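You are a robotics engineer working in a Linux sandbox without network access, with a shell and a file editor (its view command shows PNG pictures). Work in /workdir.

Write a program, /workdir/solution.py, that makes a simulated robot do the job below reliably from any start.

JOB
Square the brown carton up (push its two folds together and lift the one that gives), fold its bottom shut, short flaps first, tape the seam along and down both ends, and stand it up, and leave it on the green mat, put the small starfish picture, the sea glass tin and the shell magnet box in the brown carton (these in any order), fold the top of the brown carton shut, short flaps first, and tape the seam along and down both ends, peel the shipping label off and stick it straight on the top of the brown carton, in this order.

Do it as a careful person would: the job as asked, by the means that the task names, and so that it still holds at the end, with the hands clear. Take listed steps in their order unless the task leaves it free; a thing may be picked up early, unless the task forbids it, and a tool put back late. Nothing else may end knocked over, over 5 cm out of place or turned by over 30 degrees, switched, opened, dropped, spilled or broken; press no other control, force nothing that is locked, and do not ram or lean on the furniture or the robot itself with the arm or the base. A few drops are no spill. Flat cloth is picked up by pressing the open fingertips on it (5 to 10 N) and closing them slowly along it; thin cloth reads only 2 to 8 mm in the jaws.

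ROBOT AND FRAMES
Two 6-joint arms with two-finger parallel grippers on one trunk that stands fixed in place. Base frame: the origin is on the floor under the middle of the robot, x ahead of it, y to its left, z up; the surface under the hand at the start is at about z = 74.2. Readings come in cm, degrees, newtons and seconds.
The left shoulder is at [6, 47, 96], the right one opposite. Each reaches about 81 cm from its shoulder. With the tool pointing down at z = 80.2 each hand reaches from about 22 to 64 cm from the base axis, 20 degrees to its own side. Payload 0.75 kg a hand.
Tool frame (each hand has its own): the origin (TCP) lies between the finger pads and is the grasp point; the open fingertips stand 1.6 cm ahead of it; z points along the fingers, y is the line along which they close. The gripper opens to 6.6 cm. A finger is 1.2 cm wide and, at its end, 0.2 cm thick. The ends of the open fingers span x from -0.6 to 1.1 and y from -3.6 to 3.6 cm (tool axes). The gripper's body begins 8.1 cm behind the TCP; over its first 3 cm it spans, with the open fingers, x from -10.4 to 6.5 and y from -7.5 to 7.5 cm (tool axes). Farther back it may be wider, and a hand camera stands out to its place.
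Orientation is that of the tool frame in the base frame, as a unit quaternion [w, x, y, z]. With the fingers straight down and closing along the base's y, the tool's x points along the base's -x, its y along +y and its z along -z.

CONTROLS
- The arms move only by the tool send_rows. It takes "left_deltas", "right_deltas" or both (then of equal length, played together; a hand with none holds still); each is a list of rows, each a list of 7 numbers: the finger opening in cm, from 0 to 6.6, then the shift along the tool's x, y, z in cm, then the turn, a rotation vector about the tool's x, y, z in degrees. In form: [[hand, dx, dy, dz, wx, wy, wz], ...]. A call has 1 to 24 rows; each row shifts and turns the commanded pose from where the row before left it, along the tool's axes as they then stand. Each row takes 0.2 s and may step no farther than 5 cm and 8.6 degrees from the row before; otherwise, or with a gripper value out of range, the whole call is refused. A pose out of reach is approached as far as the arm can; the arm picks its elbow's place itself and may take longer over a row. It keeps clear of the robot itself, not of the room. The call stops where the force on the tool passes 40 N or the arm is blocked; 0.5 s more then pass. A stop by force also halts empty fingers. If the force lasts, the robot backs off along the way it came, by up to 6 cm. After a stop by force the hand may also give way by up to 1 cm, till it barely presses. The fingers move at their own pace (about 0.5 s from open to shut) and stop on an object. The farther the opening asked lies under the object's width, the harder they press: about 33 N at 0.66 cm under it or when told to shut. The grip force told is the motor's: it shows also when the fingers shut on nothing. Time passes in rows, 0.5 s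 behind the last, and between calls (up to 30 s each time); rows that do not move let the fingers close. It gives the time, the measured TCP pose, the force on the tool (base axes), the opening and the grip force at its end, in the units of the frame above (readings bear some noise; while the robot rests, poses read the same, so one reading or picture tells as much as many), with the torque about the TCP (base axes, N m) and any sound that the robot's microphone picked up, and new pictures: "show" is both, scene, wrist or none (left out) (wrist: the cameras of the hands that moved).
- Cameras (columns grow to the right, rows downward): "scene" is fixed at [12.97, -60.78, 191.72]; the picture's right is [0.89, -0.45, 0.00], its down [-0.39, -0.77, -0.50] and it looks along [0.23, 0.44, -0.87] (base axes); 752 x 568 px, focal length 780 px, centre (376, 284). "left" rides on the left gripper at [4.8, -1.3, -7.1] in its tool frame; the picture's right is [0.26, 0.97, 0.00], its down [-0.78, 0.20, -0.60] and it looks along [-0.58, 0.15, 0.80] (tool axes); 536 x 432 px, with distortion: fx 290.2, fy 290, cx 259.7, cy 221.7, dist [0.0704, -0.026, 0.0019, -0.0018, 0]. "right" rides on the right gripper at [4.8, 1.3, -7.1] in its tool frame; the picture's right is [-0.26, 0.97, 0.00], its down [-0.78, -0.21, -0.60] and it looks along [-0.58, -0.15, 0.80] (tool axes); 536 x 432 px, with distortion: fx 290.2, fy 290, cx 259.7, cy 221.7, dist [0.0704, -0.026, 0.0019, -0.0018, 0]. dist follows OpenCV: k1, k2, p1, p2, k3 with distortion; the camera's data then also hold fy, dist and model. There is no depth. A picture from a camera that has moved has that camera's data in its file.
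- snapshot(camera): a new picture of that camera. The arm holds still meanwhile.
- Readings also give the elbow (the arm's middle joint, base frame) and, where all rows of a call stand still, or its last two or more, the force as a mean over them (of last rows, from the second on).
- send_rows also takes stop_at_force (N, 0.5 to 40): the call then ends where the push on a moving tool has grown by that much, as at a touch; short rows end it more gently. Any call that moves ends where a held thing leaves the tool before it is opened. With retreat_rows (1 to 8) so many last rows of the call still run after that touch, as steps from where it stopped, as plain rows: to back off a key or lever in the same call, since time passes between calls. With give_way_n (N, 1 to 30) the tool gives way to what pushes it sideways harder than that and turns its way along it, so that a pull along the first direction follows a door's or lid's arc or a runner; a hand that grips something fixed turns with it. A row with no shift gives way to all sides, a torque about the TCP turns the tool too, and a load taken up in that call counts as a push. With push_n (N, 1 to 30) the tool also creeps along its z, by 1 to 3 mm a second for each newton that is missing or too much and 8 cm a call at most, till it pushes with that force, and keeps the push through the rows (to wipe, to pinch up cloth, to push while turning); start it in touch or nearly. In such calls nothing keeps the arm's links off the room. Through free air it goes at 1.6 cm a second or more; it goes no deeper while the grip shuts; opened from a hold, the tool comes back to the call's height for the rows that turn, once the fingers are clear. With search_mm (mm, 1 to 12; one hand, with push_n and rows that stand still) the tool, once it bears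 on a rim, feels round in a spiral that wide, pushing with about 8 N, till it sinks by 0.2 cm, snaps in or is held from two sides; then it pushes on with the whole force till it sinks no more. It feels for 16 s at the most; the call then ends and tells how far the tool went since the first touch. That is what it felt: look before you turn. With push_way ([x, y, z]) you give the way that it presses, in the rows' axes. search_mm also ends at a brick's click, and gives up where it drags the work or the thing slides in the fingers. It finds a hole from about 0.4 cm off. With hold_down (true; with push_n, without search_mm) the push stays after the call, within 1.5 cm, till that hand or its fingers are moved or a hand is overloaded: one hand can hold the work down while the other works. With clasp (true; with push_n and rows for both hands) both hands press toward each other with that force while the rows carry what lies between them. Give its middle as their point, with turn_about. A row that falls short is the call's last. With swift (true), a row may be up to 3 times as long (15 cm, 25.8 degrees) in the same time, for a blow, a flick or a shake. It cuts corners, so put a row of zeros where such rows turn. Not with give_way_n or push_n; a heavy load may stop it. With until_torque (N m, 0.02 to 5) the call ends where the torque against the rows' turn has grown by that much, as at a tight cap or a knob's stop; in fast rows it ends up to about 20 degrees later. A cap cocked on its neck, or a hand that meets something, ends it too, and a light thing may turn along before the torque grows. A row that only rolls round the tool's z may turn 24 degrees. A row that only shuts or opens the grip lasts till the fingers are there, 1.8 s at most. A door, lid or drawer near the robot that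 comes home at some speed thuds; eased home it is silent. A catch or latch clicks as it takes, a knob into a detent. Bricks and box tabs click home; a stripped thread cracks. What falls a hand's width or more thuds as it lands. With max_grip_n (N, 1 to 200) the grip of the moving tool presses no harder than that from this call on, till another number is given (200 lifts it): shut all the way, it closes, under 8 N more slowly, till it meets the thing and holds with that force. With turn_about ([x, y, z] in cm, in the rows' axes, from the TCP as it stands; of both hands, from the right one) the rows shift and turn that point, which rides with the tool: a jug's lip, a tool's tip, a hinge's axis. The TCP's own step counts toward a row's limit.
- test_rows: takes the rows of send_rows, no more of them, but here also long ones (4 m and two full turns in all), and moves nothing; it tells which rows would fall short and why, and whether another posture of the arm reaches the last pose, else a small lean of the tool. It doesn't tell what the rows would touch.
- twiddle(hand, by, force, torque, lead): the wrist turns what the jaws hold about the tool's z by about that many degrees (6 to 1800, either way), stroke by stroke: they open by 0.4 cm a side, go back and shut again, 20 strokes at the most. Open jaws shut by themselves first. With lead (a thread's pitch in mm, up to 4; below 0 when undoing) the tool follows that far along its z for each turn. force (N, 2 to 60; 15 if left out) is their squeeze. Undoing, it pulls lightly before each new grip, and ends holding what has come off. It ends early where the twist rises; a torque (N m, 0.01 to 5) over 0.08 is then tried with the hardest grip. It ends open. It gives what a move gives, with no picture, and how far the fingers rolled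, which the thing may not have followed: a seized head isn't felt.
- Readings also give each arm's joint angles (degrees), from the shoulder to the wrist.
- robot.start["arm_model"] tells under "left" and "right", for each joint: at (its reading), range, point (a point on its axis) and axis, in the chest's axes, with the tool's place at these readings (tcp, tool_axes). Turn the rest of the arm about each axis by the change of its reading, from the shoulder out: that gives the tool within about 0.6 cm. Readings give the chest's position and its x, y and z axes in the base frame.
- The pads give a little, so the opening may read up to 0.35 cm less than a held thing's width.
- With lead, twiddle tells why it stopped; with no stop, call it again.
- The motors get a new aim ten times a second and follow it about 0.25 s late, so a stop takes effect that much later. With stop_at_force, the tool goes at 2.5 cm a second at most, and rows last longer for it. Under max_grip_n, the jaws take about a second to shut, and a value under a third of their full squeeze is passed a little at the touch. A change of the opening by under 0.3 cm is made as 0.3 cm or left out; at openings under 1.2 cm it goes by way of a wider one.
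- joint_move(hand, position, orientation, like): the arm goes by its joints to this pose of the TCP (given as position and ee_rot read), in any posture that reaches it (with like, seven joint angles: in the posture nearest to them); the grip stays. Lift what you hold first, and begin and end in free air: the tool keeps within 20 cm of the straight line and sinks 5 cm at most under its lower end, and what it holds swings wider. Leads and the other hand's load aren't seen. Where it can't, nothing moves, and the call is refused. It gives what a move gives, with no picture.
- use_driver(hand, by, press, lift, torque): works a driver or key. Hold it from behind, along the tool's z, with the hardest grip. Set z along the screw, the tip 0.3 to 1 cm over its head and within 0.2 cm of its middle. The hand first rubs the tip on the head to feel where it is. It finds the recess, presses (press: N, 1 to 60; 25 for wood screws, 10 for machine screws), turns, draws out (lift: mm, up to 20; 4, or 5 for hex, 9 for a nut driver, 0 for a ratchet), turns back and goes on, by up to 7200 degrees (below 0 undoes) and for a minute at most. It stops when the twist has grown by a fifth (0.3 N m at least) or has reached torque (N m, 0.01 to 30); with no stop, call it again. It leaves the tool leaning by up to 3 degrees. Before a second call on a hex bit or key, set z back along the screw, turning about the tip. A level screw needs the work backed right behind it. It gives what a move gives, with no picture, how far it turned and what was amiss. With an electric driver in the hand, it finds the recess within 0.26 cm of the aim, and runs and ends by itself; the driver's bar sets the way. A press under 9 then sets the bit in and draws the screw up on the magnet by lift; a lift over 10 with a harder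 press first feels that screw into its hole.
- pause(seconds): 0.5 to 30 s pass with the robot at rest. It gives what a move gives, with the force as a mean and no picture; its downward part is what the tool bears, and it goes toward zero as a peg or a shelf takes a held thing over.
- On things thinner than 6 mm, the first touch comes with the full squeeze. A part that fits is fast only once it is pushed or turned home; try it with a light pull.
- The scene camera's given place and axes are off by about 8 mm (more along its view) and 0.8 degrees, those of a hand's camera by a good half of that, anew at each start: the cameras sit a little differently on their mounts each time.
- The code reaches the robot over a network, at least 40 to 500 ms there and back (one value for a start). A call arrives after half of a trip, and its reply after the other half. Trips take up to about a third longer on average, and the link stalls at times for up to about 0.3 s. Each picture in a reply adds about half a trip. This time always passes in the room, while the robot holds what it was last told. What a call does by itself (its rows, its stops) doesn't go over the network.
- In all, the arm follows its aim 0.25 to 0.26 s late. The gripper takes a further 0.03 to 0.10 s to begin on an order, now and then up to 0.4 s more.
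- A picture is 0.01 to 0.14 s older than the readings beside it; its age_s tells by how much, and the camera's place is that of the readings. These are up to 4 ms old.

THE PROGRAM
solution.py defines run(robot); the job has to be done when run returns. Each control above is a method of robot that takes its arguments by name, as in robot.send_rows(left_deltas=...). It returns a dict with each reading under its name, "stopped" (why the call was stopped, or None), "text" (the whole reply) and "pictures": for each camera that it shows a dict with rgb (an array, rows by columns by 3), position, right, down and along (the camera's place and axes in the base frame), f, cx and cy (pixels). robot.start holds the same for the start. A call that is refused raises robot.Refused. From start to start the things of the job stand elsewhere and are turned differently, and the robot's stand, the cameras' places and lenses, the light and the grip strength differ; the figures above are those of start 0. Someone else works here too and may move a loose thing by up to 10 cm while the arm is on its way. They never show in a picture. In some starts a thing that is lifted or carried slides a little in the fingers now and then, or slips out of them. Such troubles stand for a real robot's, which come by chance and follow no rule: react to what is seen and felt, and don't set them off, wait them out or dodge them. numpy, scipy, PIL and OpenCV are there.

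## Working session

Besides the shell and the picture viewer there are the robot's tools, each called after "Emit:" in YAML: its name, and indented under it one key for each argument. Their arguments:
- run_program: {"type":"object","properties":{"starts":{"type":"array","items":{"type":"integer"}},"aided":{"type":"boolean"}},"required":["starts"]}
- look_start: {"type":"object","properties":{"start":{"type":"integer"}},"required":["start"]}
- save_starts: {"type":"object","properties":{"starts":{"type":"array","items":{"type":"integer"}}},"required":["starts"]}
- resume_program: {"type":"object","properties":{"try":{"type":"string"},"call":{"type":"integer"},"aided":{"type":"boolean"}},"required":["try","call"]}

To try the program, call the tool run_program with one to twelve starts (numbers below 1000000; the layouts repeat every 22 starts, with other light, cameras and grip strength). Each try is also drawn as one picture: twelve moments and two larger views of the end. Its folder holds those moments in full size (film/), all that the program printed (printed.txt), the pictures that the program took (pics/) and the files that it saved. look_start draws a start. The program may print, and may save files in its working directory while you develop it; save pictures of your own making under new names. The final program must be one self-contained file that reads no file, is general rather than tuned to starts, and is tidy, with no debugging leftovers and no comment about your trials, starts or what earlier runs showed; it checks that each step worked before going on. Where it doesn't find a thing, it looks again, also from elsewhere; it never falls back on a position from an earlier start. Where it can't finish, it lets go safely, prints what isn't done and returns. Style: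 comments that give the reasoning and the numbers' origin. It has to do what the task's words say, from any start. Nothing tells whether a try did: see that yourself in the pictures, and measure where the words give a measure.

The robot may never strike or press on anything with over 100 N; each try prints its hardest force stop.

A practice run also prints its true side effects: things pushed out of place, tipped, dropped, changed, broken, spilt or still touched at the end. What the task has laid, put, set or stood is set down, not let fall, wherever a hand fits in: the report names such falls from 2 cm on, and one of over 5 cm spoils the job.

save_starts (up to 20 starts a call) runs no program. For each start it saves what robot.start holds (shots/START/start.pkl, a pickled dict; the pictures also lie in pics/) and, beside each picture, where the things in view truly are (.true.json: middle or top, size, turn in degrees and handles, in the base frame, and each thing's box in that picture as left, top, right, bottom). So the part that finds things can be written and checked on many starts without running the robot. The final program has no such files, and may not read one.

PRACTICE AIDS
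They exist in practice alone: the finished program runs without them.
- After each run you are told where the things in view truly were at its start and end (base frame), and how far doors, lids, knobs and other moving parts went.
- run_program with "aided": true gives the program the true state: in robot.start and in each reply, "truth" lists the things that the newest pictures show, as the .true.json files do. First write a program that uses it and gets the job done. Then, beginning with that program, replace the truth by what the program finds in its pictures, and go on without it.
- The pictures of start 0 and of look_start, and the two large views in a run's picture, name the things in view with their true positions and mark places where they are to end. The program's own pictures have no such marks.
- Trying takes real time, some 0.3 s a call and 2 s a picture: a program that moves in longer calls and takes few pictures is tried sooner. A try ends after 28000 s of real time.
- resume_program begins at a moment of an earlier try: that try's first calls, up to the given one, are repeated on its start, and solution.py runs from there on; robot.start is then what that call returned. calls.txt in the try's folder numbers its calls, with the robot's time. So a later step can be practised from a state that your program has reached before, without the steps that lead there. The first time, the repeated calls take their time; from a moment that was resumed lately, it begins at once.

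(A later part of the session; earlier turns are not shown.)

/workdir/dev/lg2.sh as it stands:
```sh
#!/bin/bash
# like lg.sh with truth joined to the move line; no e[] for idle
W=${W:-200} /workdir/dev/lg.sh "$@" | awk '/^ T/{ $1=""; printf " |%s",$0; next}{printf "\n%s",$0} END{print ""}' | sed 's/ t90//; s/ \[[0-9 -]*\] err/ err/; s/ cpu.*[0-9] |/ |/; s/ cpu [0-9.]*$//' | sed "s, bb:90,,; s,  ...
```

```bash
cd /workdir; cat dev/f.sh; grep -n "TROUBLE" runs/081_start*/log.txt | cut -c1-190; . dev/f.sh; for s in 30 39; do echo == $s; grep -B9 -A1 -m1 "STOP" runs/081_start$s/log.txt | cut -c1-170; done
```

```text
f () 
{ 
    W=170 dev/lg2.sh $1 start | awk -v a=$2 -v b=$3 '{n=$1+0; if(n>0)c=n; if(c>=a&&c<=b)print}' | sed 's/ [a-z][a-z]:[-0-9]*//g' | cut -c1-170
}
runs/081_start29/log.txt:308:TROUBLE close_end _tape tape_up tape_seam tape_far_end lay_tape bear_on roll Trouble the roller has caught
runs/081_start29/log.txt:326:TROUBLE back_off put_gun_down approach travel trace play Shortfall the arm was stopped: stopped in row 7 (right hand): the arm was blocked; the commanded pose is
runs/081_start29/log.txt:336:TROUBLE back_off put_gun_down approach travel trace play Shortfall the arm was stopped: stopped in row 6 (right hand): the arm was blocked; the commanded pose is
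runs/081_start29/log.txt:345:TROUBLE back_off put_gun_down approach travel trace play Shortfall the arm was stopped: stopped in row 6 (right hand): the arm was blocked; the commanded pose is
runs/081_start30/log.txt:37:TROUBLE square_up run go play Trouble the arm was stopped: stopped in row 3 (right hand): the force on the tool passed its limit at 53 N (the readings are from af
runs/081_start30/log.txt:53:TROUBLE square_up run go play Trouble the arm was stopped: stopped in row 3 (right hand): the force on the tool passed its limit at 62 N (the readings are from af
runs/081_start30/log.txt:69:TROUBLE square_up run go play Trouble the arm was stopped: stopped in row 3 (right hand): the force on the tool passed its limit at 52 N (the readings are from af
runs/081_start31/log.txt:599:TROUBLE close_end _tape tape_up tape_seam tape_near_end lay_tape Trouble the tape has torn off
runs/081_start31/log.txt:709:TROUBLE close_end _tape tape_up tape_seam tape_near_end lay_tape Trouble the tape has torn off
runs/081_start31/log.txt:817:TROUBLE close_end _tape tape_up tape_seam tape_near_end lay_tape Trouble the tape has torn off
runs/081_start35/log.txt:561:TROUBLE close_end _tape tape_up tape_seam tape_near_end lay_tape Trouble the tape has torn off
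runs/081_start35/log.txt:741:TROUBLE close_end _tape tape_up tape_seam tape_far_end lay_tape Trouble the tape has torn off
runs/081_start35/log.txt:955:TROUBLE close_end _tape tape_up tape_seam tape_far_end lay_tape Trouble the tape has torn off
runs/081_start36/log.txt:33:TROUBLE square_up run go play Trouble the arm was stopped: stopped in row 4 (right hand): the force on the tool passed its limit at 43 N (the readings are from af
runs/081_start36/log.txt:597:TROUBLE close_end _tape tape_up tape_seam tape_near_end lay_tape Trouble the tape has torn off
runs/081_start36/log.txt:704:TROUBLE close_end _tape tape_up tape_seam tape_near_end lay_tape Trouble the tape has torn off
runs/081_start36/log.txt:807:TROUBLE close_end _tape tape_up tape_seam tape_near_end lay_tape Trouble the tape has torn off
runs/081_start37/log.txt:306:TROUBLE close_end _tape tape_up tape_seam tape_far_end lay_tape roll Trouble the roller has caught
runs/081_start37/log.txt:323:TROUBLE back_off put_gun_down approach travel trace play Shortfall the arm was stopped: stopped in row 6 (right hand): the arm was blocked; the commanded pose is
runs/081_start37/log.txt:334:TROUBLE back_off put_gun_down approach travel trace play Shortfall the arm was stopped: stopped in row 10 (right hand): the arm was blocked; the commanded pose i
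runs/081_start37/log.txt:342:TROUBLE back_off put_gun_down approach travel trace play Shortfall the arm was stopped: stopped in row 4 (right hand): the arm was blocked; the commanded pose is
runs/081_start39/log.txt:42:TROUBLE square_up press play Trouble the arm was stopped: stopped in row 5 (right hand): the force on the tool passed its limit at 43 N (the readings are from aft
runs/081_start39/log.txt:52:TROUBLE square_up slide_carton reach_for_carton approach travel Trouble the path is out of the right arm's range
runs/081_start39/log.txt:58:TROUBLE square_up slide_carton reach_for_carton approach travel Trouble the path is out of the right arm's range
runs/081_start41/log.txt:33:TROUBLE square_up run go play Trouble the arm was stopped: stopped in row 3 (right hand): the force on the tool passed its limit at 55 N (the readings are from af
runs/081_start41/log.txt:583:TROUBLE close_end _tape tape_up tape_seam tape_near_end lay_tape Trouble the tape has torn off
runs/081_start41/log.txt:689:TROUBLE close_end _tape tape_up tape_seam tape_near_end lay_tape Trouble the tape has torn off
runs/081_start41/log.txt:800:TROUBLE close_end _tape tape_up tape_seam tape_near_end lay_tape Trouble the tape has torn off
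runs/081_start44/log.txt:40:TROUBLE square_up run go play Trouble the arm was stopped: stopped in row 3 (right hand): the force on the tool passed its limit at 52 N (the readings are from af
runs/081_start44/log.txt:642:TROUBLE close_end _tape tape_up tape_seam tape_near_end lay_tape Trouble the tape has torn off
runs/081_start55/log.txt:50:TROUBLE square_up press play Trouble the arm was stopped: stopped in row 4 (right hand): the force on the tool passed its limit at 42 N (the readings are from aft
runs/081_start55/log.txt:70:TROUBLE square_up press play Trouble the arm was stopped: stopped in row 5 (right hand): the force on the tool passed its limit at 43 N (the readings are from aft
runs/081_start55/log.txt:100:TROUBLE square_up press play Trouble the arm was stopped: stopped in row 3 (right hand): the force on the tool passed its limit at 43 N (the readings are from af
runs/081_start57/log.txt:657:TROUBLE close_end _tape tape_up tape_seam tape_far_end lay_tape Trouble the tape has torn off
== 30
    T lw:2 C[42.5, -5.4, 74.4] y-116 t0
94  l[42.6 -4.  75.8] e[-0.1 -0.  -0.1] F[ 2 -2 -2] g0.00 r[ 33.8 -23.   75.8] e[-0.  -0.1 -0.1] F[ 2  2 -2] g0.00
    T lw:2 C[42.0, -5.7, 74.4] y-115 t0
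95  l[42.6 -3.9 80.6] e[-0.1  0.  -0.5] F[ 0  1 -1] g0.00 r[ 33.9 -23.1  80.7] e[ 0.  -0.1 -0.4] F[ 0  0 -3] g0.00
   carton [38.7 -12.7] turn -115.6 skew 4 [0 0 0 0] err [-0.0 -0.2] turn -0.2 skew 2 agree 0.98 misfit 940 cpu 0.3
   carton [38.7 -12.6] turn -115.8 skew 4 [0 0 0 0] err [-0.0 -0.2] turn -0.3 skew 2 agree 0.99 misfit 795 cpu 0.3
104  l[47.7  5.7 81.3] e[ 0.  -0.1  0.1] F[-1  0  0] g0.00 r[ 29.7 -31.4  80.4] e[ 0.  -0.   0.2] F[ 1  1 -2] g0.00
105  l[47.3  5.5 75.7] e[-0.1  0.2  0. ] F[-5  3  1] g0.00 r[ 29.9 -30.7  75.7] e[-0.   0.3  0.5] F[-1 -1  1] g0.00
107  l[47.6  5.  74.4] e[ 0.3 -0.1  0.2] F[-6  6  8] g0.00 r[ 30.1 -30.9  74.1] e[ 0.1 -0.2 -0.1] F[ -9 -11  22] g0.00
108 STOP stopped in row 3 (right hand): the force on the tool passed its limit at 53 N (the readings are from after the stop); the commande
108  l[47.6  5.  74.4] e[0.7 0.7 0.2] F[-1  1  1] g0.00 r[ 30.4 -30.7  74.3] e[-0.2 -1.1  0.1] F[ 0  0 -1] g0.00
== 39
99  l[44.9 -0.5 75.5] e[0.5 0.1 0.4] F[-3  4  5] g0.00 r[ 37.6 -20.4  75.7] e[ 0.4 -0.1  0.6] F[5 3 4] g0.00
100  l[44.7 -0.6 76. ] e[0.3 0.  0.1] F[ 2 -1 -2] g0.00 r[ 37.  -20.8  75.7] e[-0.2 -0.5 -0.2] F[ 1  1 -2] g0.00
101  l[44.7 -0.5 81.3] e[0.3 0.1 0.2] F[ 0  0 -1] g0.00 r[ 36.8 -20.6  80.9] e[-0.4 -0.3 -0.2] F[ 0  0 -2] g0.00
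   carton [41.6 -10.0] turn -108.3 skew 4 [0 0 0 0] err [0.2 -0.1] turn -11.4 skew 2 (stale) agree 0.98 misfit 1205 cpu 0.3
   carton [41.6 -10.0] turn -108.2 skew 4 [0 0 0 0] err [0.2 -0.1] turn -11.4 skew 2 (stale) agree 0.98 misfit 796 cpu 0.2
109  l[48.   9.4 81.3] e[ 0.1 -0.   0.1] F[-5  2  0] g0.00 r[ 35.  -30.   80.2] e[-0.1 -0.2  0. ] F[ 3  1 -2] g0.00
110  l[47.9  9.1 75.9] e[0.1 0.1 0.2] F[-3  2  1] g0.00 r[ 35.2 -29.5  75.7] e[-0.  -0.2  0.5] F[0 1 2] g0.00
112  l[47.9  8.9 74.2] e[0.1 0.1 0. ] F[-4  5  6] g0.00 r[ 35.3 -29.2  74. ] e[-0.  -0.1 -0.2] F[-7 -4 13] g0.00
113  l[48.1  8.5 74.3] e[0.6 0.7 0.1] F[-6 11 10] g0.00 r[ 35.5 -28.8  74. ] e[-0.2 -0.9 -0.2] F[-12 -20  24] g0.00
114 STOP stopped in row 5 (right hand): the force on the tool passed its limit at 43 N (the readings are from after the stop); the commande
114  l[47.   6.8 74.3] e[-0.5 -1.   0.1] F[0 2 4] g0.00 r[ 35.7 -28.5  74.1] e[ 0.  -0.6 -0.2] F[-1  0  5] g0.00
```

```bash
cd /workdir; for s in 31 44; do echo == $s; grep -B34 -m1 "TROUBLE.*torn" runs/081_start$s/log.txt | cut -c1-150; done
```

```text
== 31
755  r[ 49.3 -26.8  81.5] e[-0.   0.1  0.1] F[-2  0 -4] g2.20
    T bb:90 bt:90 fb:90 ft:90 lb:90 lt:90 lw:89 C[45.7, -1.6, 79.2] y-47 t90 G[-0.1 -0.1 -0.3] tw-0,-1
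756  r[ 51.7 -19.1  88. ] e[-0.   0.2 -0. ] F[-3 -2 -3] g2.20
    T bb:90 bt:90 fb:90 ft:90 lb:90 lt:90 lw:89 C[45.7, -1.6, 79.2] y-47 t90 G[0.0 -0.1 -0.1] tw0,-0
757  r[ 45.  -11.8  89.9] e[ 0.1  0.1 -0.1] F[ 4  1 -5] g2.20
    T bb:90 bt:90 fb:90 ft:90 lb:90 lt:90 lw:89 C[45.7, -1.6, 79.2] y-47 t90 G[-0.0 -0.2 -0.1] tw-0,-1
   in hand [0.2 0.1 0.3 3.6] agree 0.94
    T bb:90 bt:90 fb:90 ft:90 lb:90 lt:90 lw:89 C[45.7, -1.6, 79.2] y-47 t90 G[-0.1 -0.1 -0.2] tw1,-1
   swivel 4.8
763  r[ 51.9 -19.5  88.5] e[ 0.1 -0.2  0.5] F[-4  0 -3] g2.20
    T bb:90 bt:90 fb:90 ft:90 lb:90 lt:90 lw:89 C[45.7, -1.6, 79.2] y-47 t90 G[0.0 -0.2 -0.2] tw-0,-1
   carton [40.3 -6.8] turn -47.1 skew 90 [90 90 90 90] err [0.1 0.1] turn -0.1 skew 1 agree 0.98 misfit 1710 cpu 0.4
    T bb:90 bt:90 fb:90 ft:90 lb:90 lt:90 lw:89 C[45.7, -1.6, 79.2] y-47 t90 G[0.0 -0.1 -0.2] tw0,-1
766  r[ 50.8 -17.7  80.4] e[ 0.4 -0.   0.7] F[-2  0 -2] g2.20
    T bb:90 bt:90 fb:90 ft:90 lb:90 lt:90 lw:89 C[45.7, -1.6, 79.2] y-47 t90 G[0.1 -0.1 -0.2] tw-0,-1
768  r[ 49.8 -17.1  79.5] e[-0.  -0.1 -0.3] F[ 3  0 -7] g2.18
    T bb:90 bt:90 fb:90 ft:90 lb:90 lt:90 lw:89 C[45.7, -1.6, 79.2] y-47 t90 G[-0.0 -0.2 -0.2] tw0,-1
769  r[ 49.7 -16.9  79.5] e[ 0.1 -0.1 -0.3] F[ 4  0 -7] g2.18
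    T bb:90 bt:90 fb:90 ft:90 lb:90 lt:90 lw:89 C[45.7, -1.6, 79.2] y-47 t90 G[0.1 -0.1 -0.2] tw0,-1
770  r[ 49.4 -16.6  79.4] e[ 0.  -0.  -0.4] F[ 3  0 -7] g2.18
    T bb:90 bt:90 fb:90 ft:90 lb:90 lt:90 lw:89 C[45.7, -1.6, 79.2] y-47 t90 G[0.0 -0.2 -0.1] tw0,-1
771  r[ 49.  -16.4  79.2] e[-0.1 -0.1 -0.6] F[ 3  0 -7] g2.18
    T bb:90 bt:90 fb:90 ft:90 lb:90 lt:90 lw:89 C[45.7, -1.6, 79.2] y-47 t90 G[-0.0 -0.1 -0.2] tw1,-1
772  r[ 48.7 -16.2  79.2] e[-0.2 -0.1 -0.6] F[ 2  0 -8] g2.18
    T bb:90 bt:90 fb:90 ft:90 lb:90 lt:90 lw:89 C[45.7, -1.6, 79.2] y-47 t90 G[0.1 -0.1 -0.2] tw-0,-1
773  r[ 48.7 -16.   79.2] e[ 0.1 -0.2 -0.6] F[ 2  0 -7] g2.18
774  r[ 48.8 -16.   79.3] e[ 0.4 -0.4 -0.4] F[ 4 -1 -8] g2.18
    T bb:90 bt:90 fb:90 ft:90 lb:90 lt:90 lw:89 C[45.7, -1.6, 79.2] y-47 t90 G[0.0 -0.0 -0.2] tw1,-1
775 !! heard: rip, snap, rip
775  r[ 48.6 -16.   79.3] e[-0.2  0.  -0.5] F[ 4 -5 -6] g2.20
    T bb:90 bt:90 fb:90 ft:90 lb:90 lt:90 lw:89 C[45.7, -1.6, 79.2] y-47 t90 G[-0.0 -0.1 -0.2] tw1,-2
776 !! heard: snap, rip
776  r[ 48.3 -15.7  80.7] e[-0.5  0.3 -0.4] F[ 3 -4 -7] g2.28
    T bb:90 bt:90 fb:90 ft:90 lb:90 lt:90 lw:89 C[45.7, -1.6, 79.2] y-47 t90 G[-0.0 0.2 -0.2] tw5,-1
TROUBLE close_end _tape tape_up tape_seam tape_near_end lay_tape Trouble the tape has torn off
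== 44
    T bb:90 bt:90 fb:90 ft:90 lb:90 lt:90 lw:89 C[44.7, -2.4, 79.2] y-46 t90 G[-0.2 0.0 -0.1] tw1,0
   in hand [0.2 0.1 0.4 3.8] agree 0.95
    T bb:90 bt:90 fb:90 ft:90 lb:90 lt:90 lw:89 C[44.7, -2.4, 79.2] y-46 t90 G[-0.1 0.0 -0.1] tw1,0
   swivel 4.8
782  r[ 50.4 -21.   88.1] e[-0.3 -0.   0.1] F[-4  0 -3] g2.20
    T bb:90 bt:90 fb:90 ft:90 lb:90 lt:90 lw:89 C[44.7, -2.4, 79.2] y-46 t90 G[-0.2 -0.1 -0.1] tw0,0
   carton [39.2 -8.4] turn -46.9 skew 90 [90 90 90 90] err [-0.1 -0.6] turn -0.5 skew 1 agree 0.99 misfit 1208 cpu 0.4
    T bb:90 bt:90 fb:90 ft:90 lb:90 lt:90 lw:89 C[44.7, -2.4, 79.2] y-46 t90 G[-0.2 -0.1 -0.1] tw-0,1
785  r[ 49.2 -19.4  80.1] e[-0.1 -0.1  0.3] F[-2  0 -2] g2.20
    T bb:90 bt:90 fb:90 ft:90 lb:90 lt:90 lw:89 C[44.7, -2.4, 79.2] y-46 t90 G[-0.1 -0.1 -0.0] tw1,1
787  r[ 48.9 -18.6  79.7] e[ 0.1  0.  -0.1] F[ 3  0 -6] g2.20
    T bb:90 bt:90 fb:90 ft:90 lb:90 lt:90 lw:89 C[44.7, -2.4, 79.2] y-46 t90 G[-0.0 0.0 -0.1] tw1,0
788  r[ 48.5 -18.4  79.6] e[ 0.  -0.  -0.2] F[ 4 -1 -6] g2.20
    T bb:90 bt:90 fb:90 ft:90 lb:90 lt:90 lw:89 C[44.7, -2.4, 79.2] y-46 t90 G[-0.1 -0.1 -0.1] tw1,1
789  r[ 48.3 -18.1  79.5] e[ 0.  -0.  -0.3] F[ 3 -1 -8] g2.20
    T bb:90 bt:90 fb:90 ft:90 lb:90 lt:90 lw:89 C[44.7, -2.5, 79.2] y-46 t90 G[-0.2 0.0 -0.1] tw1,0
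790  r[ 48.1 -17.9  79.5] e[ 0.   0.  -0.3] F[ 4  1 -8] g2.20
    T bb:90 bt:90 fb:90 ft:90 lb:90 lt:90 lw:89 C[44.7, -2.5, 79.2] y-46 t90 G[-0.1 0.0 -0.0] tw1,1
791  r[ 47.8 -17.7  79.5] e[ 0.  -0.1 -0.3] F[ 3  0 -6] g2.20
    T bb:90 bt:90 fb:90 ft:90 lb:90 lt:90 lw:89 C[44.7, -2.5, 79.2] y-46 t90 G[-0.1 -0.0 -0.1] tw1,0
792  r[ 47.6 -17.4  79.4] e[ 0.  -0.  -0.3] F[ 2  0 -7] g2.20
    T bb:90 bt:90 fb:90 ft:90 lb:90 lt:90 lw:89 C[44.7, -2.5, 79.2] y-46 t90 G[-0.0 -0.0 -0.1] tw1,1
793  r[ 47.5 -17.2  79.6] e[ 0.2 -0.  -0.1] F[ 4 -1 -8] g2.20
    T bb:90 bt:90 fb:90 ft:90 lb:90 lt:90 lw:89 C[44.7, -2.5, 79.2] y-46 t90 G[-0.0 -0.1 -0.1] tw1,1
794  r[ 47.5 -17.1  79.6] e[ 0.4 -0.2 -0.2] F[ 5 -2 -7] g2.20
    T bb:90 bt:90 fb:90 ft:90 lb:90 lt:90 lw:89 C[44.7, -2.5, 79.2] y-46 t90 G[-0.1 -0.0 0.0] tw0,1
795  r[ 47.6 -17.   79.6] e[ 0.7 -0.4 -0.2] F[ 6 -3 -7] g2.20
    T bb:90 bt:90 fb:90 ft:90 lb:90 lt:90 lw:89 C[44.7, -2.5, 79.2] y-46 t90 G[-0.1 -0.0 -0.1] tw1,0
796 !! heard: rip, snap, rip
796  r[ 47.3 -17.1  79.4] e[-0.   0.  -0.4] F[ 4 -5 -5] g2.20
    T bb:90 bt:90 fb:90 ft:90 lb:90 lt:90 lw:89 C[44.7, -2.5, 79.2] y-46 t90 G[-0.1 -0.0 -0.1] tw2,1
797 !! heard: snap, rip
797  r[ 47.  -16.8  80.9] e[-0.3  0.3 -0.2] F[ 3 -4 -6] g2.26
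    T bb:90 bt:90 fb:90 ft:90 lb:90 lt:90 lw:89 C[44.7, -2.5, 79.2] y-46 t90 G[-0.2 0.2 -0.1] tw5,0
TROUBLE close_end _tape tape_up tape_seam tape_near_end lay_tape Trouble the tape has torn off
```

```bash
cd /workdir; cat tmp/t6.py; python3 tmp/t6.py 079 | cut -c1-260; echo; python3 tmp/t6.py 081 | cut -c1-330
```

```text
import sys,glob
sys.path.insert(0,'tmp')
from t5 import trace
for run in sorted(sum([glob.glob('runs/%s_*'%a) for a in sys.argv[1:]],[])):
    t=trace(run[5:]); last=0
    for k in range(4,len(t)-3):
        if 10.5<t[k]['x']<13.5 and t[k]['z']<-3.5 and t[k+1]['z']-t[k]['z']>0.7 and t[k]['n']>last+25:
            last=t[k]['n']; s=''
            seq=[r for r in t[k:k+45] if r['n']<last+60]
            if not any(r['x']<-10 and r['z']>-6 for r in seq): continue
            for r in seq:
                if r['x']<-20: break
                s+=' %.0f,%.0f%s'%(r['x'],r['z'],('R' if 'rip' in r['h'] else '')+('S' if 'snap' in r['h'] else ''))
            print(run[5:],'ty %.1f'%t[k]['ty'],s)
079_start25 ty 0.1  12,-5 12,-3R 12,-3 12,-0R 12,0 13,3 10,3 10,3 10,1R 4,1R 4,1 -1,1R -1,1 -0,1R -6,1R -6,1 -10,1R -12,0 -13,-1R -14,-1 -13,-1 -13,-1 -13,-1 -12,-1 -12,-1 -12,-1 -12,-1 -12,-1 -13,-1 -12,-1 -12,-1 -13,-2 -13,-1 -12,-1 -12,-5R -13,-5 -18,-5
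079_start25 ty -0.8  12,-5R 12,-3RS 12,-3 12,-0R 12,0 13,3 10,3 10,3 10,2R 4,1R 4,1 -1,1R -1,1 -1,81 -6,81R -6,81 -10,81R -12,80 -13,79R -14,78 -13,78 -13,78 -13,78 -13,78 -13,78 -12,74RS -14,74 -19,74
079_start26 ty -0.5  13,-5R 12,-3R 12,-3 12,0R 12,1 13,3 11,3 10,3 10,1R 4,1R 4,1 -1,1R -1,1 -1,88 -6,88R -6,88 -10,88R -12,87 -13,86R -14,86 -13,85 -13,85 -12,86 -12,82R -14,81 -19,81
079_start26 ty -0.5  12,-5R 12,-3R 12,-3 12,0R 12,1 13,3 10,3 10,3 10,1R 4,1R 4,1 -1,1 -0,1 -6,1R -6,1 -10,1R -12,1 -13,-1R -14,-1 -13,-1 -13,-1 -13,-1 -12,-1 -12,-5R -14,-5RS -19,-5
079_start29 ty 0.2  12,-5R 12,-3 12,0R 12,1 13,3 10,3 10,3 10,1R 4,1R 4,1 -1,1R -0,1 0,1R -6,1R -5,1 -10,1R -12,1 -13,-0R -14,-1 -13,-1 -13,-1 -12,-1 -12,-1 -12,-1 -12,-5 -13,-5 -13,-2 -12,-1R -12,-5 -13,-6 -19,-5
079_start30 ty 0.3  12,-4R 12,-3 12,-3 12,1R 12,1 13,3 11,3 10,3 10,1 4,1R 4,1 -0,1R -0,1 -0,1 -6,1R -5,1 -9,1R -12,1 -13,-0R -14,-1 -13,-1 -13,-1 -12,-1 -12,-1 -12,-1 -12,-5 -13,-5 -13,-1 -12,-1 -11,-5 -13,-5 -13,-1 -12,-1 -11,-5 -13,-5 -13,-1 -11,-1 -13,-5 -
079_start30 ty 0.5  12,-5R 12,-3 12,0R 12,1 13,3 11,3 11,3 10,1R 4,1R 4,1 -1,1R -1,1 -0,87 -6,87R -6,87 -10,87R -12,87 -13,86 -14,86 -13,86 -13,86 -12,86 -12,86 -12,86 -12,86R -12,82 -13,81 -19,82
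079_start32 ty -1.1  12,-5R 12,-3R 12,-3 12,0R 12,1 13,4 10,3 10,2R 6,2R 6,2 1,2R 0,2 0,88 -5,88 -5,89 0,89 1,88 -5,88 -5,89 0,90 0,88R -5,88R -9,88R -12,88R -13,87 -13,86R -13,85 -13,85 -13,85 -13,85 -13,86 -12,82R -14,81 -19,81
079_start32 ty -0.9  12,-5R 12,-3R 12,-3 12,0R 12,1 13,3 11,3 10,3 10,1R 4,1R 4,1 -1,1R -1,1 -0,80 -6,80R -5,80 -9,80R -12,80 -13,79R -13,78 -13,78 -13,78 -13,78 -13,78 -13,78 -12,74RS -14,74 -19,74
079_start40 ty 0.2  12,-5 12,-3R 12,-3 12,0R 12,1 12,3 10,3 10,3 10,2R 3,2R 3,1 -1,1R -1,1 -1,1 -6,1R -6,1 -10,1R -12,1 -13,-0R -14,-1 -13,-1 -13,-1 -13,-1 -13,-1 -12,-5R -14,-5 -19,-5
079_start40 ty -0.5  12,-5R 12,-3RS 12,-0R 12,1 13,3 10,3 10,3 10,2R 4,2R 4,2 -1,1R -1,1 -1,81 -6,81R -6,80 -9,81R -12,80 -13,79R -14,78 -13,78 -13,78 -13,78 -12,79 -12,74RS -14,74 -19,74
079_start53 ty -0.5  12,-5 12,-3R 12,-3 12,1 13,3 10,3 10,3 10,2R 4,1R 4,1 -1,1R -1,1 -1,88 -6,88R -6,88 -10,88R -12,87 -13,86R -13,86 -13,85 -13,86 -13,86 -13,86 -13,82R -14,81 -19,81
079_start53 ty -1.1  12,-5RS 12,-3RS 12,0R 12,0 12,3 10,3 10,3 10,1R 4,1R 4,1 -1,1R -1,1 -0,80 -6,80R -6,80 -10,80R -12,80 -13,79R -14,78 -13,78 -13,78 -13,78 -13,78 -12,78 -12,74R -14,74 -19,74
079_start55 ty 0.0  12,-5 12,-3R 12,0R 12,1 13,3 10,3 10,1R 3,1R 4,1 -1,1R -1,1 -0,1 -6,1R -6,1 -10,1R -12,1 -12,-0R -14,-1 -13,-1 -13,-1 -13,-1 -12,-1 -12,-5 -13,-4 -13,-1 -12,-1 -12,-5 -14,-4 -14,-1 -12,-1 -12,-5 -14,-4 -13,-1 -12,-1 -12,-5 -14,-5 -19,-5
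079_start56 ty -0.3  12,-4R 12,-2R 12,-2 12,1R 12,1 13,4 10,4 10,4 10,1R 4,1 4,1 -1,1S -0,3 5,3 5,1 0,1R -0,1 0,1 -6,1 -5,2 0,2 1,1 -5,1 -5,2 0,3 1,1 -5,1R -5,1 -9,1R -12,1 -13,0 -14,-0 -13,-1 -12,-1 -12,-1 -12,-1 -12,-1R -12,-5R -13,-5 -19,-5
079_start56 ty -0.0  12,-5R 12,-3RS 12,-3 12,0R 12,0 13,3 11,2 11,3 10,1R 4,1R 4,1 -0,1R -0,1 0,80 -6,80R -6,80 -9,80R -12,80 -12,79R -13,78 -13,78 -13,78 -12,78 -12,78 -12,78 -12,74R -13,74 -19,74

081_start10 ty -0.3  12,-4R 12,-3R 12,-3 11,1R 13,3 10,3 10,3 4,1R 4,1 -1,1R -1,1 -0,1 -6,1R -5,1 -9,1R -12,1R -13,-0 -13,-1 -13,-1 -13,-1 -13,-1 -13,-1 -13,-1 -12,-4 -14,-3 -14,-1 -12,-1 -12,-3 -13,-3 -13,-1 -12,-1 -12,-1 -12,-4 -13,-3 -13,-1 -12,-1R -12,-1 -12,-1 -11,-3R -11,-3 -11,-5 -13,-5 -13,-4 -11,-4 -11,-4
081_start10 ty -1.1  12,-5R 12,-3R 12,-3 12,-3R 12,-0R 11,2 12,4 10,3 9,3 10,1R 4,1R 4,1 -1,1R -1,1 0,1R -5,1R -5,1 -9,1R -12,1R -13,-0R -13,-1 -13,-1 -13,-1 -13,-1 -12,-1 -13,-1 -13,-3 -14,-1 -12,-1 -12,-1 -12,-0 -12,-1 -13,-1 -13,-1 -12,-0 -12,-0 -12,-1 -12,-1 -13,-1 -12,-0 -12,-1 -14,-5 -19,-5
081_start29 ty -0.6  12,-5 12,-3R 12,-3 12,-0R 12,1R 12,4R 9,3 9,3 10,1 4,1R 4,1 4,1 -1,1R -1,1 0,1 -6,1R -6,1 -5,1 -10,1R -12,1 -13,-0R -13,-1 -14,-1 -13,-1 -13,-1 -12,-1 -13,-1 -12,-1 -12,-1 -12,-3R -12,-3 -12,-3 -12,-5 -13,-4 -13,-4 -11,-3 -11,-3 -11,-3 -11,-5 -12,-4 -12,-3 -11,-3 -10,-3 -10,-3 -10,-5
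081_start31 ty -0.2  13,-4R 12,-3R 12,-3 12,-0R 12,1 13,4 10,3 10,3 10,1R 4,1R 4,1 5,1 -1,1R -0,1 -0,1 -6,1R -6,1 -10,1R -12,1 -12,-0R -13,-1 -14,-1 -13,-1 -13,-1 -12,-1 -12,-1 -12,-1 -12,-1 -12,-1 -12,-3R -12,-3 -12,-5 -13,-5 -13,-4 -12,-3 -11,-3 -11,-3 -11,-5 -12,-5 -12,-3 -11,-3 -11,-3 -11,-5 -12,-4 -12,-4
081_start35 ty -0.8  13,-4 13,-3R 13,-3 13,-0R 12,1R 13,3 10,3 10,3 10,1 5,1R 5,1 0,1R 0,1 0,1 -5,1R -5,1 -9,1R -11,1R -11,1 -12,1 -13,-1 -13,-1 -13,-1 -13,-1 -13,-1 -12,-1R -12,-3R -12,-3 -12,-5R -13,-5 -19,-5
081_start35 ty -0.8  12,-4R 12,-3 12,-3 12,-3 12,-0R 11,2 12,4 10,3 10,3 10,1R 4,1R 4,1 -1,1R -1,1 0,1R -5,1R -5,1 -9,1R -11,1R -13,-0R -13,-1 -13,-1 -13,-1 -13,-1 -12,-3R -12,-3 -12,-5RS -15,-0 -19,6S
081_start35 ty -0.4  12,-4R 12,-3 12,-3 12,-3 12,-0R 11,2 12,4 10,3 10,3 10,1R 4,1R 4,1 -0,1R -0,1 0,80R -5,80R -5,80 -11,80R -13,79 -13,78 -13,78 -13,78 -13,78 -12,78R -13,78 -13,77 -14,77 -13,77 -13,78 -13,77 -13,75 -13,76 -12,76 -12,76 -12,76 -12,74 -13,76 -11,76R -11,76 -11,76 -11,74RS -14,80 -17,86S
081_start36 ty -0.1  12,-5 12,-3R 12,-3 12,-1R 12,1 13,3 10,3 10,3 10,1R 10,1 4,1R 4,1 -1,1R -1,1 -0,1 -6,1R -6,1 -10,1R -12,1 -12,-0R -14,-1 -14,-1 -13,-1 -13,-1 -13,-1 -12,-1 -12,-1 -12,-1 -12,-1 -12,-3R -12,-5R -13,-5 -19,-5
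081_start37 ty 0.2  13,-4 13,-3R 13,-3 12,-3 12,-0R 12,2R 12,4R 10,3 9,3 10,1 3,1R 4,1 4,1 -1,1R -1,1 -1,1 -6,1R -6,1 -10,1R -12,1 -13,-0R -14,-1 -14,-1 -13,-1 -13,-1 -12,-1 -12,-1 -12,-1 -12,-0 -12,0 -11,-3R -11,-3 -11,-3 -11,-3 -11,-4 -12,-4 -12,-3 -11,-3 -10,-3 -10,-2 -10,-4 -11,-4 -11,-3 -10,-3 -11,-4
081_start41 ty -0.5  13,-5 13,-3R 13,-3 13,-1R 12,-0 13,3 11,2 10,1R 4,1R 4,1 -1,1R -1,1 -0,1 -6,1R -5,1 -5,1 -10,1R -12,1 -12,-0R -13,-1 -14,-1 -13,-1 -12,-1 -12,-1 -12,-1 -12,-1 -12,-1 -12,-3R -12,-3 -12,-5R -13,-5 -19,-5
081_start57 ty -1.0  12,-5R 12,-3R 12,-3 12,-3 12,-0R 12,1 12,4 10,3 10,3 10,1R 4,1R 4,1 -1,1R -1,1 -0,80 -5,80R -5,80 -9,80R -12,80R -13,79 -13,78 -13,78 -13,78 -13,78R -13,78 -13,78 -13,79 -12,79 -13,78 -13,78 -13,78 -12,79 -12,78 -13,78 -13,78 -12,78 -12,76R -12,76 -12,74RS -15,79 -18,85S
081_start57 ty -0.2  13,-4R 12,-3R 12,-3 12,-3 12,-0R 12,2 12,4 10,3 9,3 10,1R 4,1R 4,1 -1,1R -0,1 -0,80 -5,80R -5,80 -9,81R -12,80 -12,79 -13,78 -13,78 -13,78 -13,79R -13,78 -13,78 -13,77 -14,77 -14,76 -12,76 -12,76R -12,74R -19,74
```

```bash
cd /workdir; . dev/f.sh; n=$(grep -B3 -m1 "TROUBLE" runs/081_start29/log.txt | grep -o "^[0-9]*" | tail -1); echo $n; f 081_start29 $((n-24)) $((n+12)) | cut -c1-140
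```

```text
364
340 r[33.3 2.5 90.1] e[-0.1 -0.1 -0.7] F[0 5 -6] g2.18 | C[35.6,-12.2,86.6] y-51 G[-0.1 0.1 0.3] tw-0,1
341 r[33.6 2.2 90.1] e[0 0 -0.7] F[-1 5 -6] g2.18 | C[35.6,-12.2,86.6] y-51 G[-0.0 0.2 0.3] tw0,1
342 r[33.7 2.2 90.1] e[-0.1 0.2 -0.7] F[0 6 -6] g2.18 | C[35.6,-12.2,86.6] y-51 G[-0.1 0.2 0.4] tw-0,2
343 r[33.6 2.2 90] e[-0.4 0.5 -0.8] F[-2 8 -5] g2.18 | C[35.6,-12.2,86.6] y-51 G[-0.1 0.2 0.3] tw0,1
344 r[33.9 2.1 90.5] e[0.3 -0.2 -0.1] F[-2 1 -4] g2.24 | C[35.6,-12.2,86.6] y-51 G[-0.0 0.1 0.4] tw-2,2
345 r[34 2 90.6] e[0.2 0 0] F[-4 8 -5] g2.24 | C[35.6,-12.2,86.6] y-51 G[-0.0 -0.0 0.4] tw-2,1
346 !! heard:rip
346 r[33.9 1.9 88.1] e[0.1 -0.1 -0.1] F[-3 3 -2] g2.24 | C[35.6,-12.2,86.6] y-51 G[0.0 0.0 0.3] tw-3,1
347 r[34 1.7 88.1] e[0.2 -0.3 -0.1] F[-4 2 -1] g2.26 | C[35.6,-12.2,86.6] y-51 G[-0.1 -0.0 0.4] tw-3,1
348 r[34.1 1.7 88.2] e[0.1 -0.1 0] F[-4 9 -4] g2.28 | C[35.6,-12.2,86.6] y-51 G[0.0 -0.0 0.4] tw-4,2
349 r[34.1 1.6 86.5] e[0.1 -0.1 -0.2] F[-4 4 -1] g2.28 | C[35.6,-12.2,86.6] y-51 G[0.0 -0.0 0.4] tw-4,1
350 r[33.4 2.5 86.9] e[0 0 0.2] F[0 -4 -3] g2.28 | C[35.6,-12.2,86.6] y-51 G[-0.0 -0.1 0.4] tw-5,1
 swivel 4.8
351 r[33.5 2.4 87.6] e[0.1 -0.1 -0.6] F[0 0 -7] g2.28 | C[35.6,-12.2,86.6] y-51 G[0.0 -0.1 0.5] tw-4,2
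352 r[34.4 1.5 88] e[0.4 -0.3 -0.2] F[-4 8 -6] g2.32 | C[35.6,-12.2,86.6] y-51 G[0.1 -0.2 0.3] tw-6,1
353 r[34.6 1.3 88.2] e[0.3 -0.1 0] F[-5 9 -4] g2.36 | C[35.6,-12.2,86.6] y-51 G[0.0 -0.3 0.5] tw-7,1
354 r[34.7 1.2 88.4] e[0.2 0 0.2] F[-5 10 -4] g2.36 | C[35.6,-12.2,86.6] y-51 G[0.1 -0.4 0.4] tw-8,1
355 r[34.7 0.9 86.5] e[0.2 -0.3 -0.2] F[-4 5 -1] g2.38 | C[35.6,-12.2,86.6] y-51 G[0.0 -0.4 0.3] tw-9,1
356 r[33.8 2 87] e[0 0 0.3] F[1 -3 -2] g2.38 | C[35.6,-12.2,86.6] y-51 G[0.1 -0.3 0.4] tw-8,2
 swivel 8.8
357 r[33.9 2 88.3] e[0.1 0 0.1] F[0 -4 -4] g2.38 | C[35.6,-12.2,86.6] y-51 G[-0.1 -0.3 0.7] tw-8,5
358 r[34.8 0.9 88.1] e[0.4 -0.3 -0.1] F[-4 9 -5] g2.40 | C[35.6,-12.2,86.6] y-51 G[-0.1 -0.3 0.7] tw-9,6
359 r[35 0.7 88.3] e[0.2 -0.1 0.1] F[-4 9 -4] g2.44 | C[35.6,-12.2,86.6] y-51 G[-0.0 -0.5 0.6] tw-11,5
360 r[35.1 0.6 88.4] e[0.2 0 0.2] F[-4 10 -3] g2.46 | C[35.6,-12.2,86.6] y-51 G[-0.1 -0.5 0.7] tw-11,5
361 r[35.1 0.6 86.4] e[0.2 -0.1 -0.3] F[-2 4 -1] g2.46 | C[35.6,-12.2,86.6] y-51 G[-0.0 -0.5 0.6] tw-11,5
362 r[34.3 1.4 87] e[0.1 -0.1 0.3] F[-1 -4 -3] g2.46 | C[35.6,-12.2,86.6] y-51 G[-0.1 -0.5 0.7] tw-11,6
 swivel 0.8
363 r[34.2 1.4 87.6] e[-0.1 -0.1 -0.6] F[0 4 -7] g2.46 | C[35.6,-12.2,86.6] y-51 G[0.2 -0.5 0.1] tw-12,-3
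364 r[35.2 0.5 88] e[0.3 -0.1 -0.2] F[-2 10 -4] g2.52 | C[35.5,-12.3,86.6] y-51 G[0.3 -0.6 0.2] tw-13,-2
TROUBLE close_end _tape tape_up tape_seam tape_far_end lay_tape bear_on roll Trouble the roller has caught
366 l[45.6 -4.3 92.1] e[0 -0.2 0.3] F[1 0 20] g0.00 | C[35.6,-12.3,86.6] y-51 G[0.4 -1.3 0.2] tw-13,-2
367 r[33.2 3 92.7] e[0 0 -1.5] F[-1 1 -6] g2.52 | C[35.6,-12.3,86.6] y-51 G[0.2 -0.6 0.2] tw-13,-2
368 !! heard:snap
368 r[31.4 5.6 99.6] e[0 0.1 -0.9] F[0 -4 -4] g2.52 | C[35.6,-12.3,86.6] y-51 G[0.2 -0.5 0.2] tw-12,-2
371 l[45.6 -4.3 92.2] e[0 -0.1 0.1] F[0 -1 0] g2.00 | C[35.5,-12.3,86.6] y-51 G[0.3 -1.2 0.1] tw-12,-2
372 l[46.2 0.7 95.9] e[0 0 -1.1] F[5 -3 0] g2.00 | C[35.6,-12.2,86.6] y-51 G[0.2 -1.2 0.2] tw-12,-1
373 r[29.3 8.2 105.2] e[0 0 -0.8] F[0 -6 -6] g2.52 | C[35.6,-12.2,86.6] y-51 G[0.2 -0.5 0.2] tw-13,-1
374 STOP stopped in row 9 (right hand):the arm was blocked; the commanded pose is now the measured one
375 STOP stopped in row 7 (right hand):the arm was blocked; the commanded pose is now the measured one
376 STOP stopped in row 7 (right hand):the arm was blocked; the commanded pose is now the measured one
 back_off raised the arm was stopped:stopped in row 7 (right hand):the arm was blocked; the commanded pose is now the measured one
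TROUBLE back_off put_gun_down approach travel trace play Shortfall the arm was stopped:stopped in row 7 (right hand):the arm was blocked; th
```

```bash
cd /workdir; . dev/f.sh; n=$(grep -B6 -m1 "TROUBLE" runs/081_start57/log.txt | grep -o "^[0-9]*" | tail -1); f 081_start57 $((n-27)) $((n)) | cut -c1-130; echo; grep -n "^==" runs/081_start10/log.txt | tr '\n' ' '
```

```text
745 r[38.9 -8 85.2] e[-0.8 0.3 0] F[-3 -2 3] g2.20 | C[45.0,-2.6,79.2] y-48 G[0.0 -0.1 0.0] tw-0,1
746 !! heard:rip,rip
746 r[35.3 -4.2 85.2] e[-1 0.5 0] F[0 -2 1] g2.20 | C[45.0,-2.6,79.2] y-48 G[0.0 -0.0 0.2] tw-1,2
747 r[35.4 -4.3 85.2] e[-0.9 0.4 0] F[-1 2 1] g2.20 | C[45.0,-2.6,79.2] y-48 G[0.0 -0.1 0.1] tw-1,1
748 !! heard:rip,rip
748 r[33.1 -1.3 85.3] e[-0.3 0.3 0.4] F[0 -3 7] g2.20 | C[45.0,-2.6,79.2] y-48 G[-0.0 0.1 0.2] tw-0,2
749 !! heard:rip
749 r[30.9 0.3 84.9] e[-1.4 0.7 -0.3] F[-2 -4 3] g2.17 | C[45.0,-2.6,79.2] y-48 G[0.2 0.1 0.2] tw-0,2
750 r[30.2 0.8 83.7] e[-1.1 0.2 -1] F[0 -2 -3] g2.17 | C[45.0,-2.6,79.2] y-48 G[-0.0 0.1 0.2] tw0,3
751 r[29.9 1.6 83] e[-0.4 -0.2 -0.4] F[1 -4 -3] g2.17 | C[45.0,-2.6,79.2] y-48 G[0.1 0.1 0.2] tw-0,3
753 r[30.7 1.4 83.2] e[-0.2 0.2 -0.2] F[-1 6 -6] g2.17 | C[45.0,-2.6,79.2] y-48 G[0.0 0.1 0.3] tw-0,3
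754 r[30.7 1.4 83.2] e[-0.4 0.5 -0.2] F[-2 6 -6] g2.17 | C[45.0,-2.6,79.2] y-48 G[0.1 0.0 0.2] tw-0,2
755 !! heard:rip
755 r[30.7 1.3 83.2] e[-0.6 0.7 -0.1] F[-4 6 -5] g2.17 | C[45.0,-2.6,79.2] y-48 G[0.1 0.1 0.2] tw-0,2
756 r[30.7 1.3 83.3] e[-0.2 0.2 0.1] F[-3 3 -4] g2.17
757 r[31 1.8 83] e[0.1 0.6 2.2] F[-8 9 8] g2.20 | C[45.0,-2.6,79.2] y-48 G[0.0 0.1 0.3] tw1,4
758 r[30.9 1.9 82.8] e[0.7 0.1 2] F[0 -4 4] g2.20 | C[45.0,-2.6,79.2] y-48 G[-0.1 0.2 0.3] tw2,4
 swivel 9.1
759 r[30.2 1.9 83.4] e[0 0.1 0.3] F[0 -2 -4] g2.17 | C[45.0,-2.6,79.2] y-48 G[0.0 0.1 0.3] tw1,3
760 r[30.9 1.2 83.5] e[0 0.1 0.3] F[-6 9 -2] g2.20 | C[45.0,-2.6,79.2] y-48 G[0.1 -0.0 0.4] tw-1,4
761 r[31.1 1.7 83] e[0.2 0.6 2.2] F[-8 12 8] g2.20 | C[45.0,-2.6,79.2] y-48 G[-0.1 0.0 0.5] tw0,5
762 r[30.9 2 82.7] e[0.7 0.1 1.9] F[0 -2 4] g2.20 | C[45.0,-2.6,79.2] y-48 G[-0.2 0.2 0.4] tw2,5
 swivel 13.1
763 r[30.2 1.8 83.1] e[0.1 -0.1 -0.1] F[1 -4 -2] g2.17 | C[45.0,-2.6,79.2] y-48 G[-0.2 0.1 0.5] tw0,6
764 r[31 1.1 83.4] e[0.1 0 0.2] F[-5 8 -5] g2.20 | C[45.0,-2.6,79.2] y-48 G[-0.1 -0.0 0.5] tw-2,7
765 r[31.2 1.6 83.1] e[0.3 0.4 2.3] F[-7 11 6] g2.20 | C[45.0,-2.6,79.2] y-48 G[-0.3 0.1 0.5] tw0,8
766 r[31 1.9 82.6] e[0.8 0.1 1.9] F[1 -3 3] g2.20 | C[45.0,-2.6,79.2] y-48 G[-0.2 0.2 0.6] tw1,9
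 swivel 5.1
767 r[30.1 1.9 82.6] e[-0.1 0 -0.6] F[0 5 -6] g2.17 | C[45.0,-2.6,79.2] y-48 G[-0.0 0.1 0.0] tw1,-0
768 r[31 1.3 83.2] e[0.1 0.1 0] F[-5 8 -4] g2.20 | C[45.0,-2.6,79.2] y-48 G[0.0 -0.0 0.1] tw-1,0
769 !! heard:rip
769 r[31 1.1 80.6] e[0.2 0 -0.2] F[-4 6 -1] g2.20 | C[45.0,-2.6,79.2] y-48 G[-0.0 -0.0 0.0] tw-2,-0
770 r[31.1 1.1 80.6] e[0.2 0 -0.2] F[-3 4 -2] g2.20 | C[45.0,-2.6,79.2] y-48 G[0.1 -0.0 0.1] tw-2,0
771 !! heard:rip,snap,rip
771 r[31 1 78.9] e[0.1 -0.1 -0.3] F[-3 3 -2] g2.20 | C[45.0,-2.6,79.2] y-48 G[0.0 0.0 0.0] tw-2,0
TROUBLE close_end _tape tape_up tape_seam tape_far_end lay_tape Trouble the tape has torn off

2:== start call 0 t 0 7:== survey call 81 t 164 17:== square call 96 t 195 54:== stand call 138 t 282 72:== calib call 161 t 330 76:== fold call 200 t 416 120:== tape call 240 t 516 366:== turn call 432 t 836 410:== spread call 496 t 949 434:== load call 525 t 1026 530:== fold2 call 680 t 1238 575:== tape2 call 725 t 1350 765:== peel call 859 t 1588 784:== lay call 892 t 1656 798:== smooth call 917 t 1700 822:== clear call 952 t 1756 843:== end call 980 t 1800 
```

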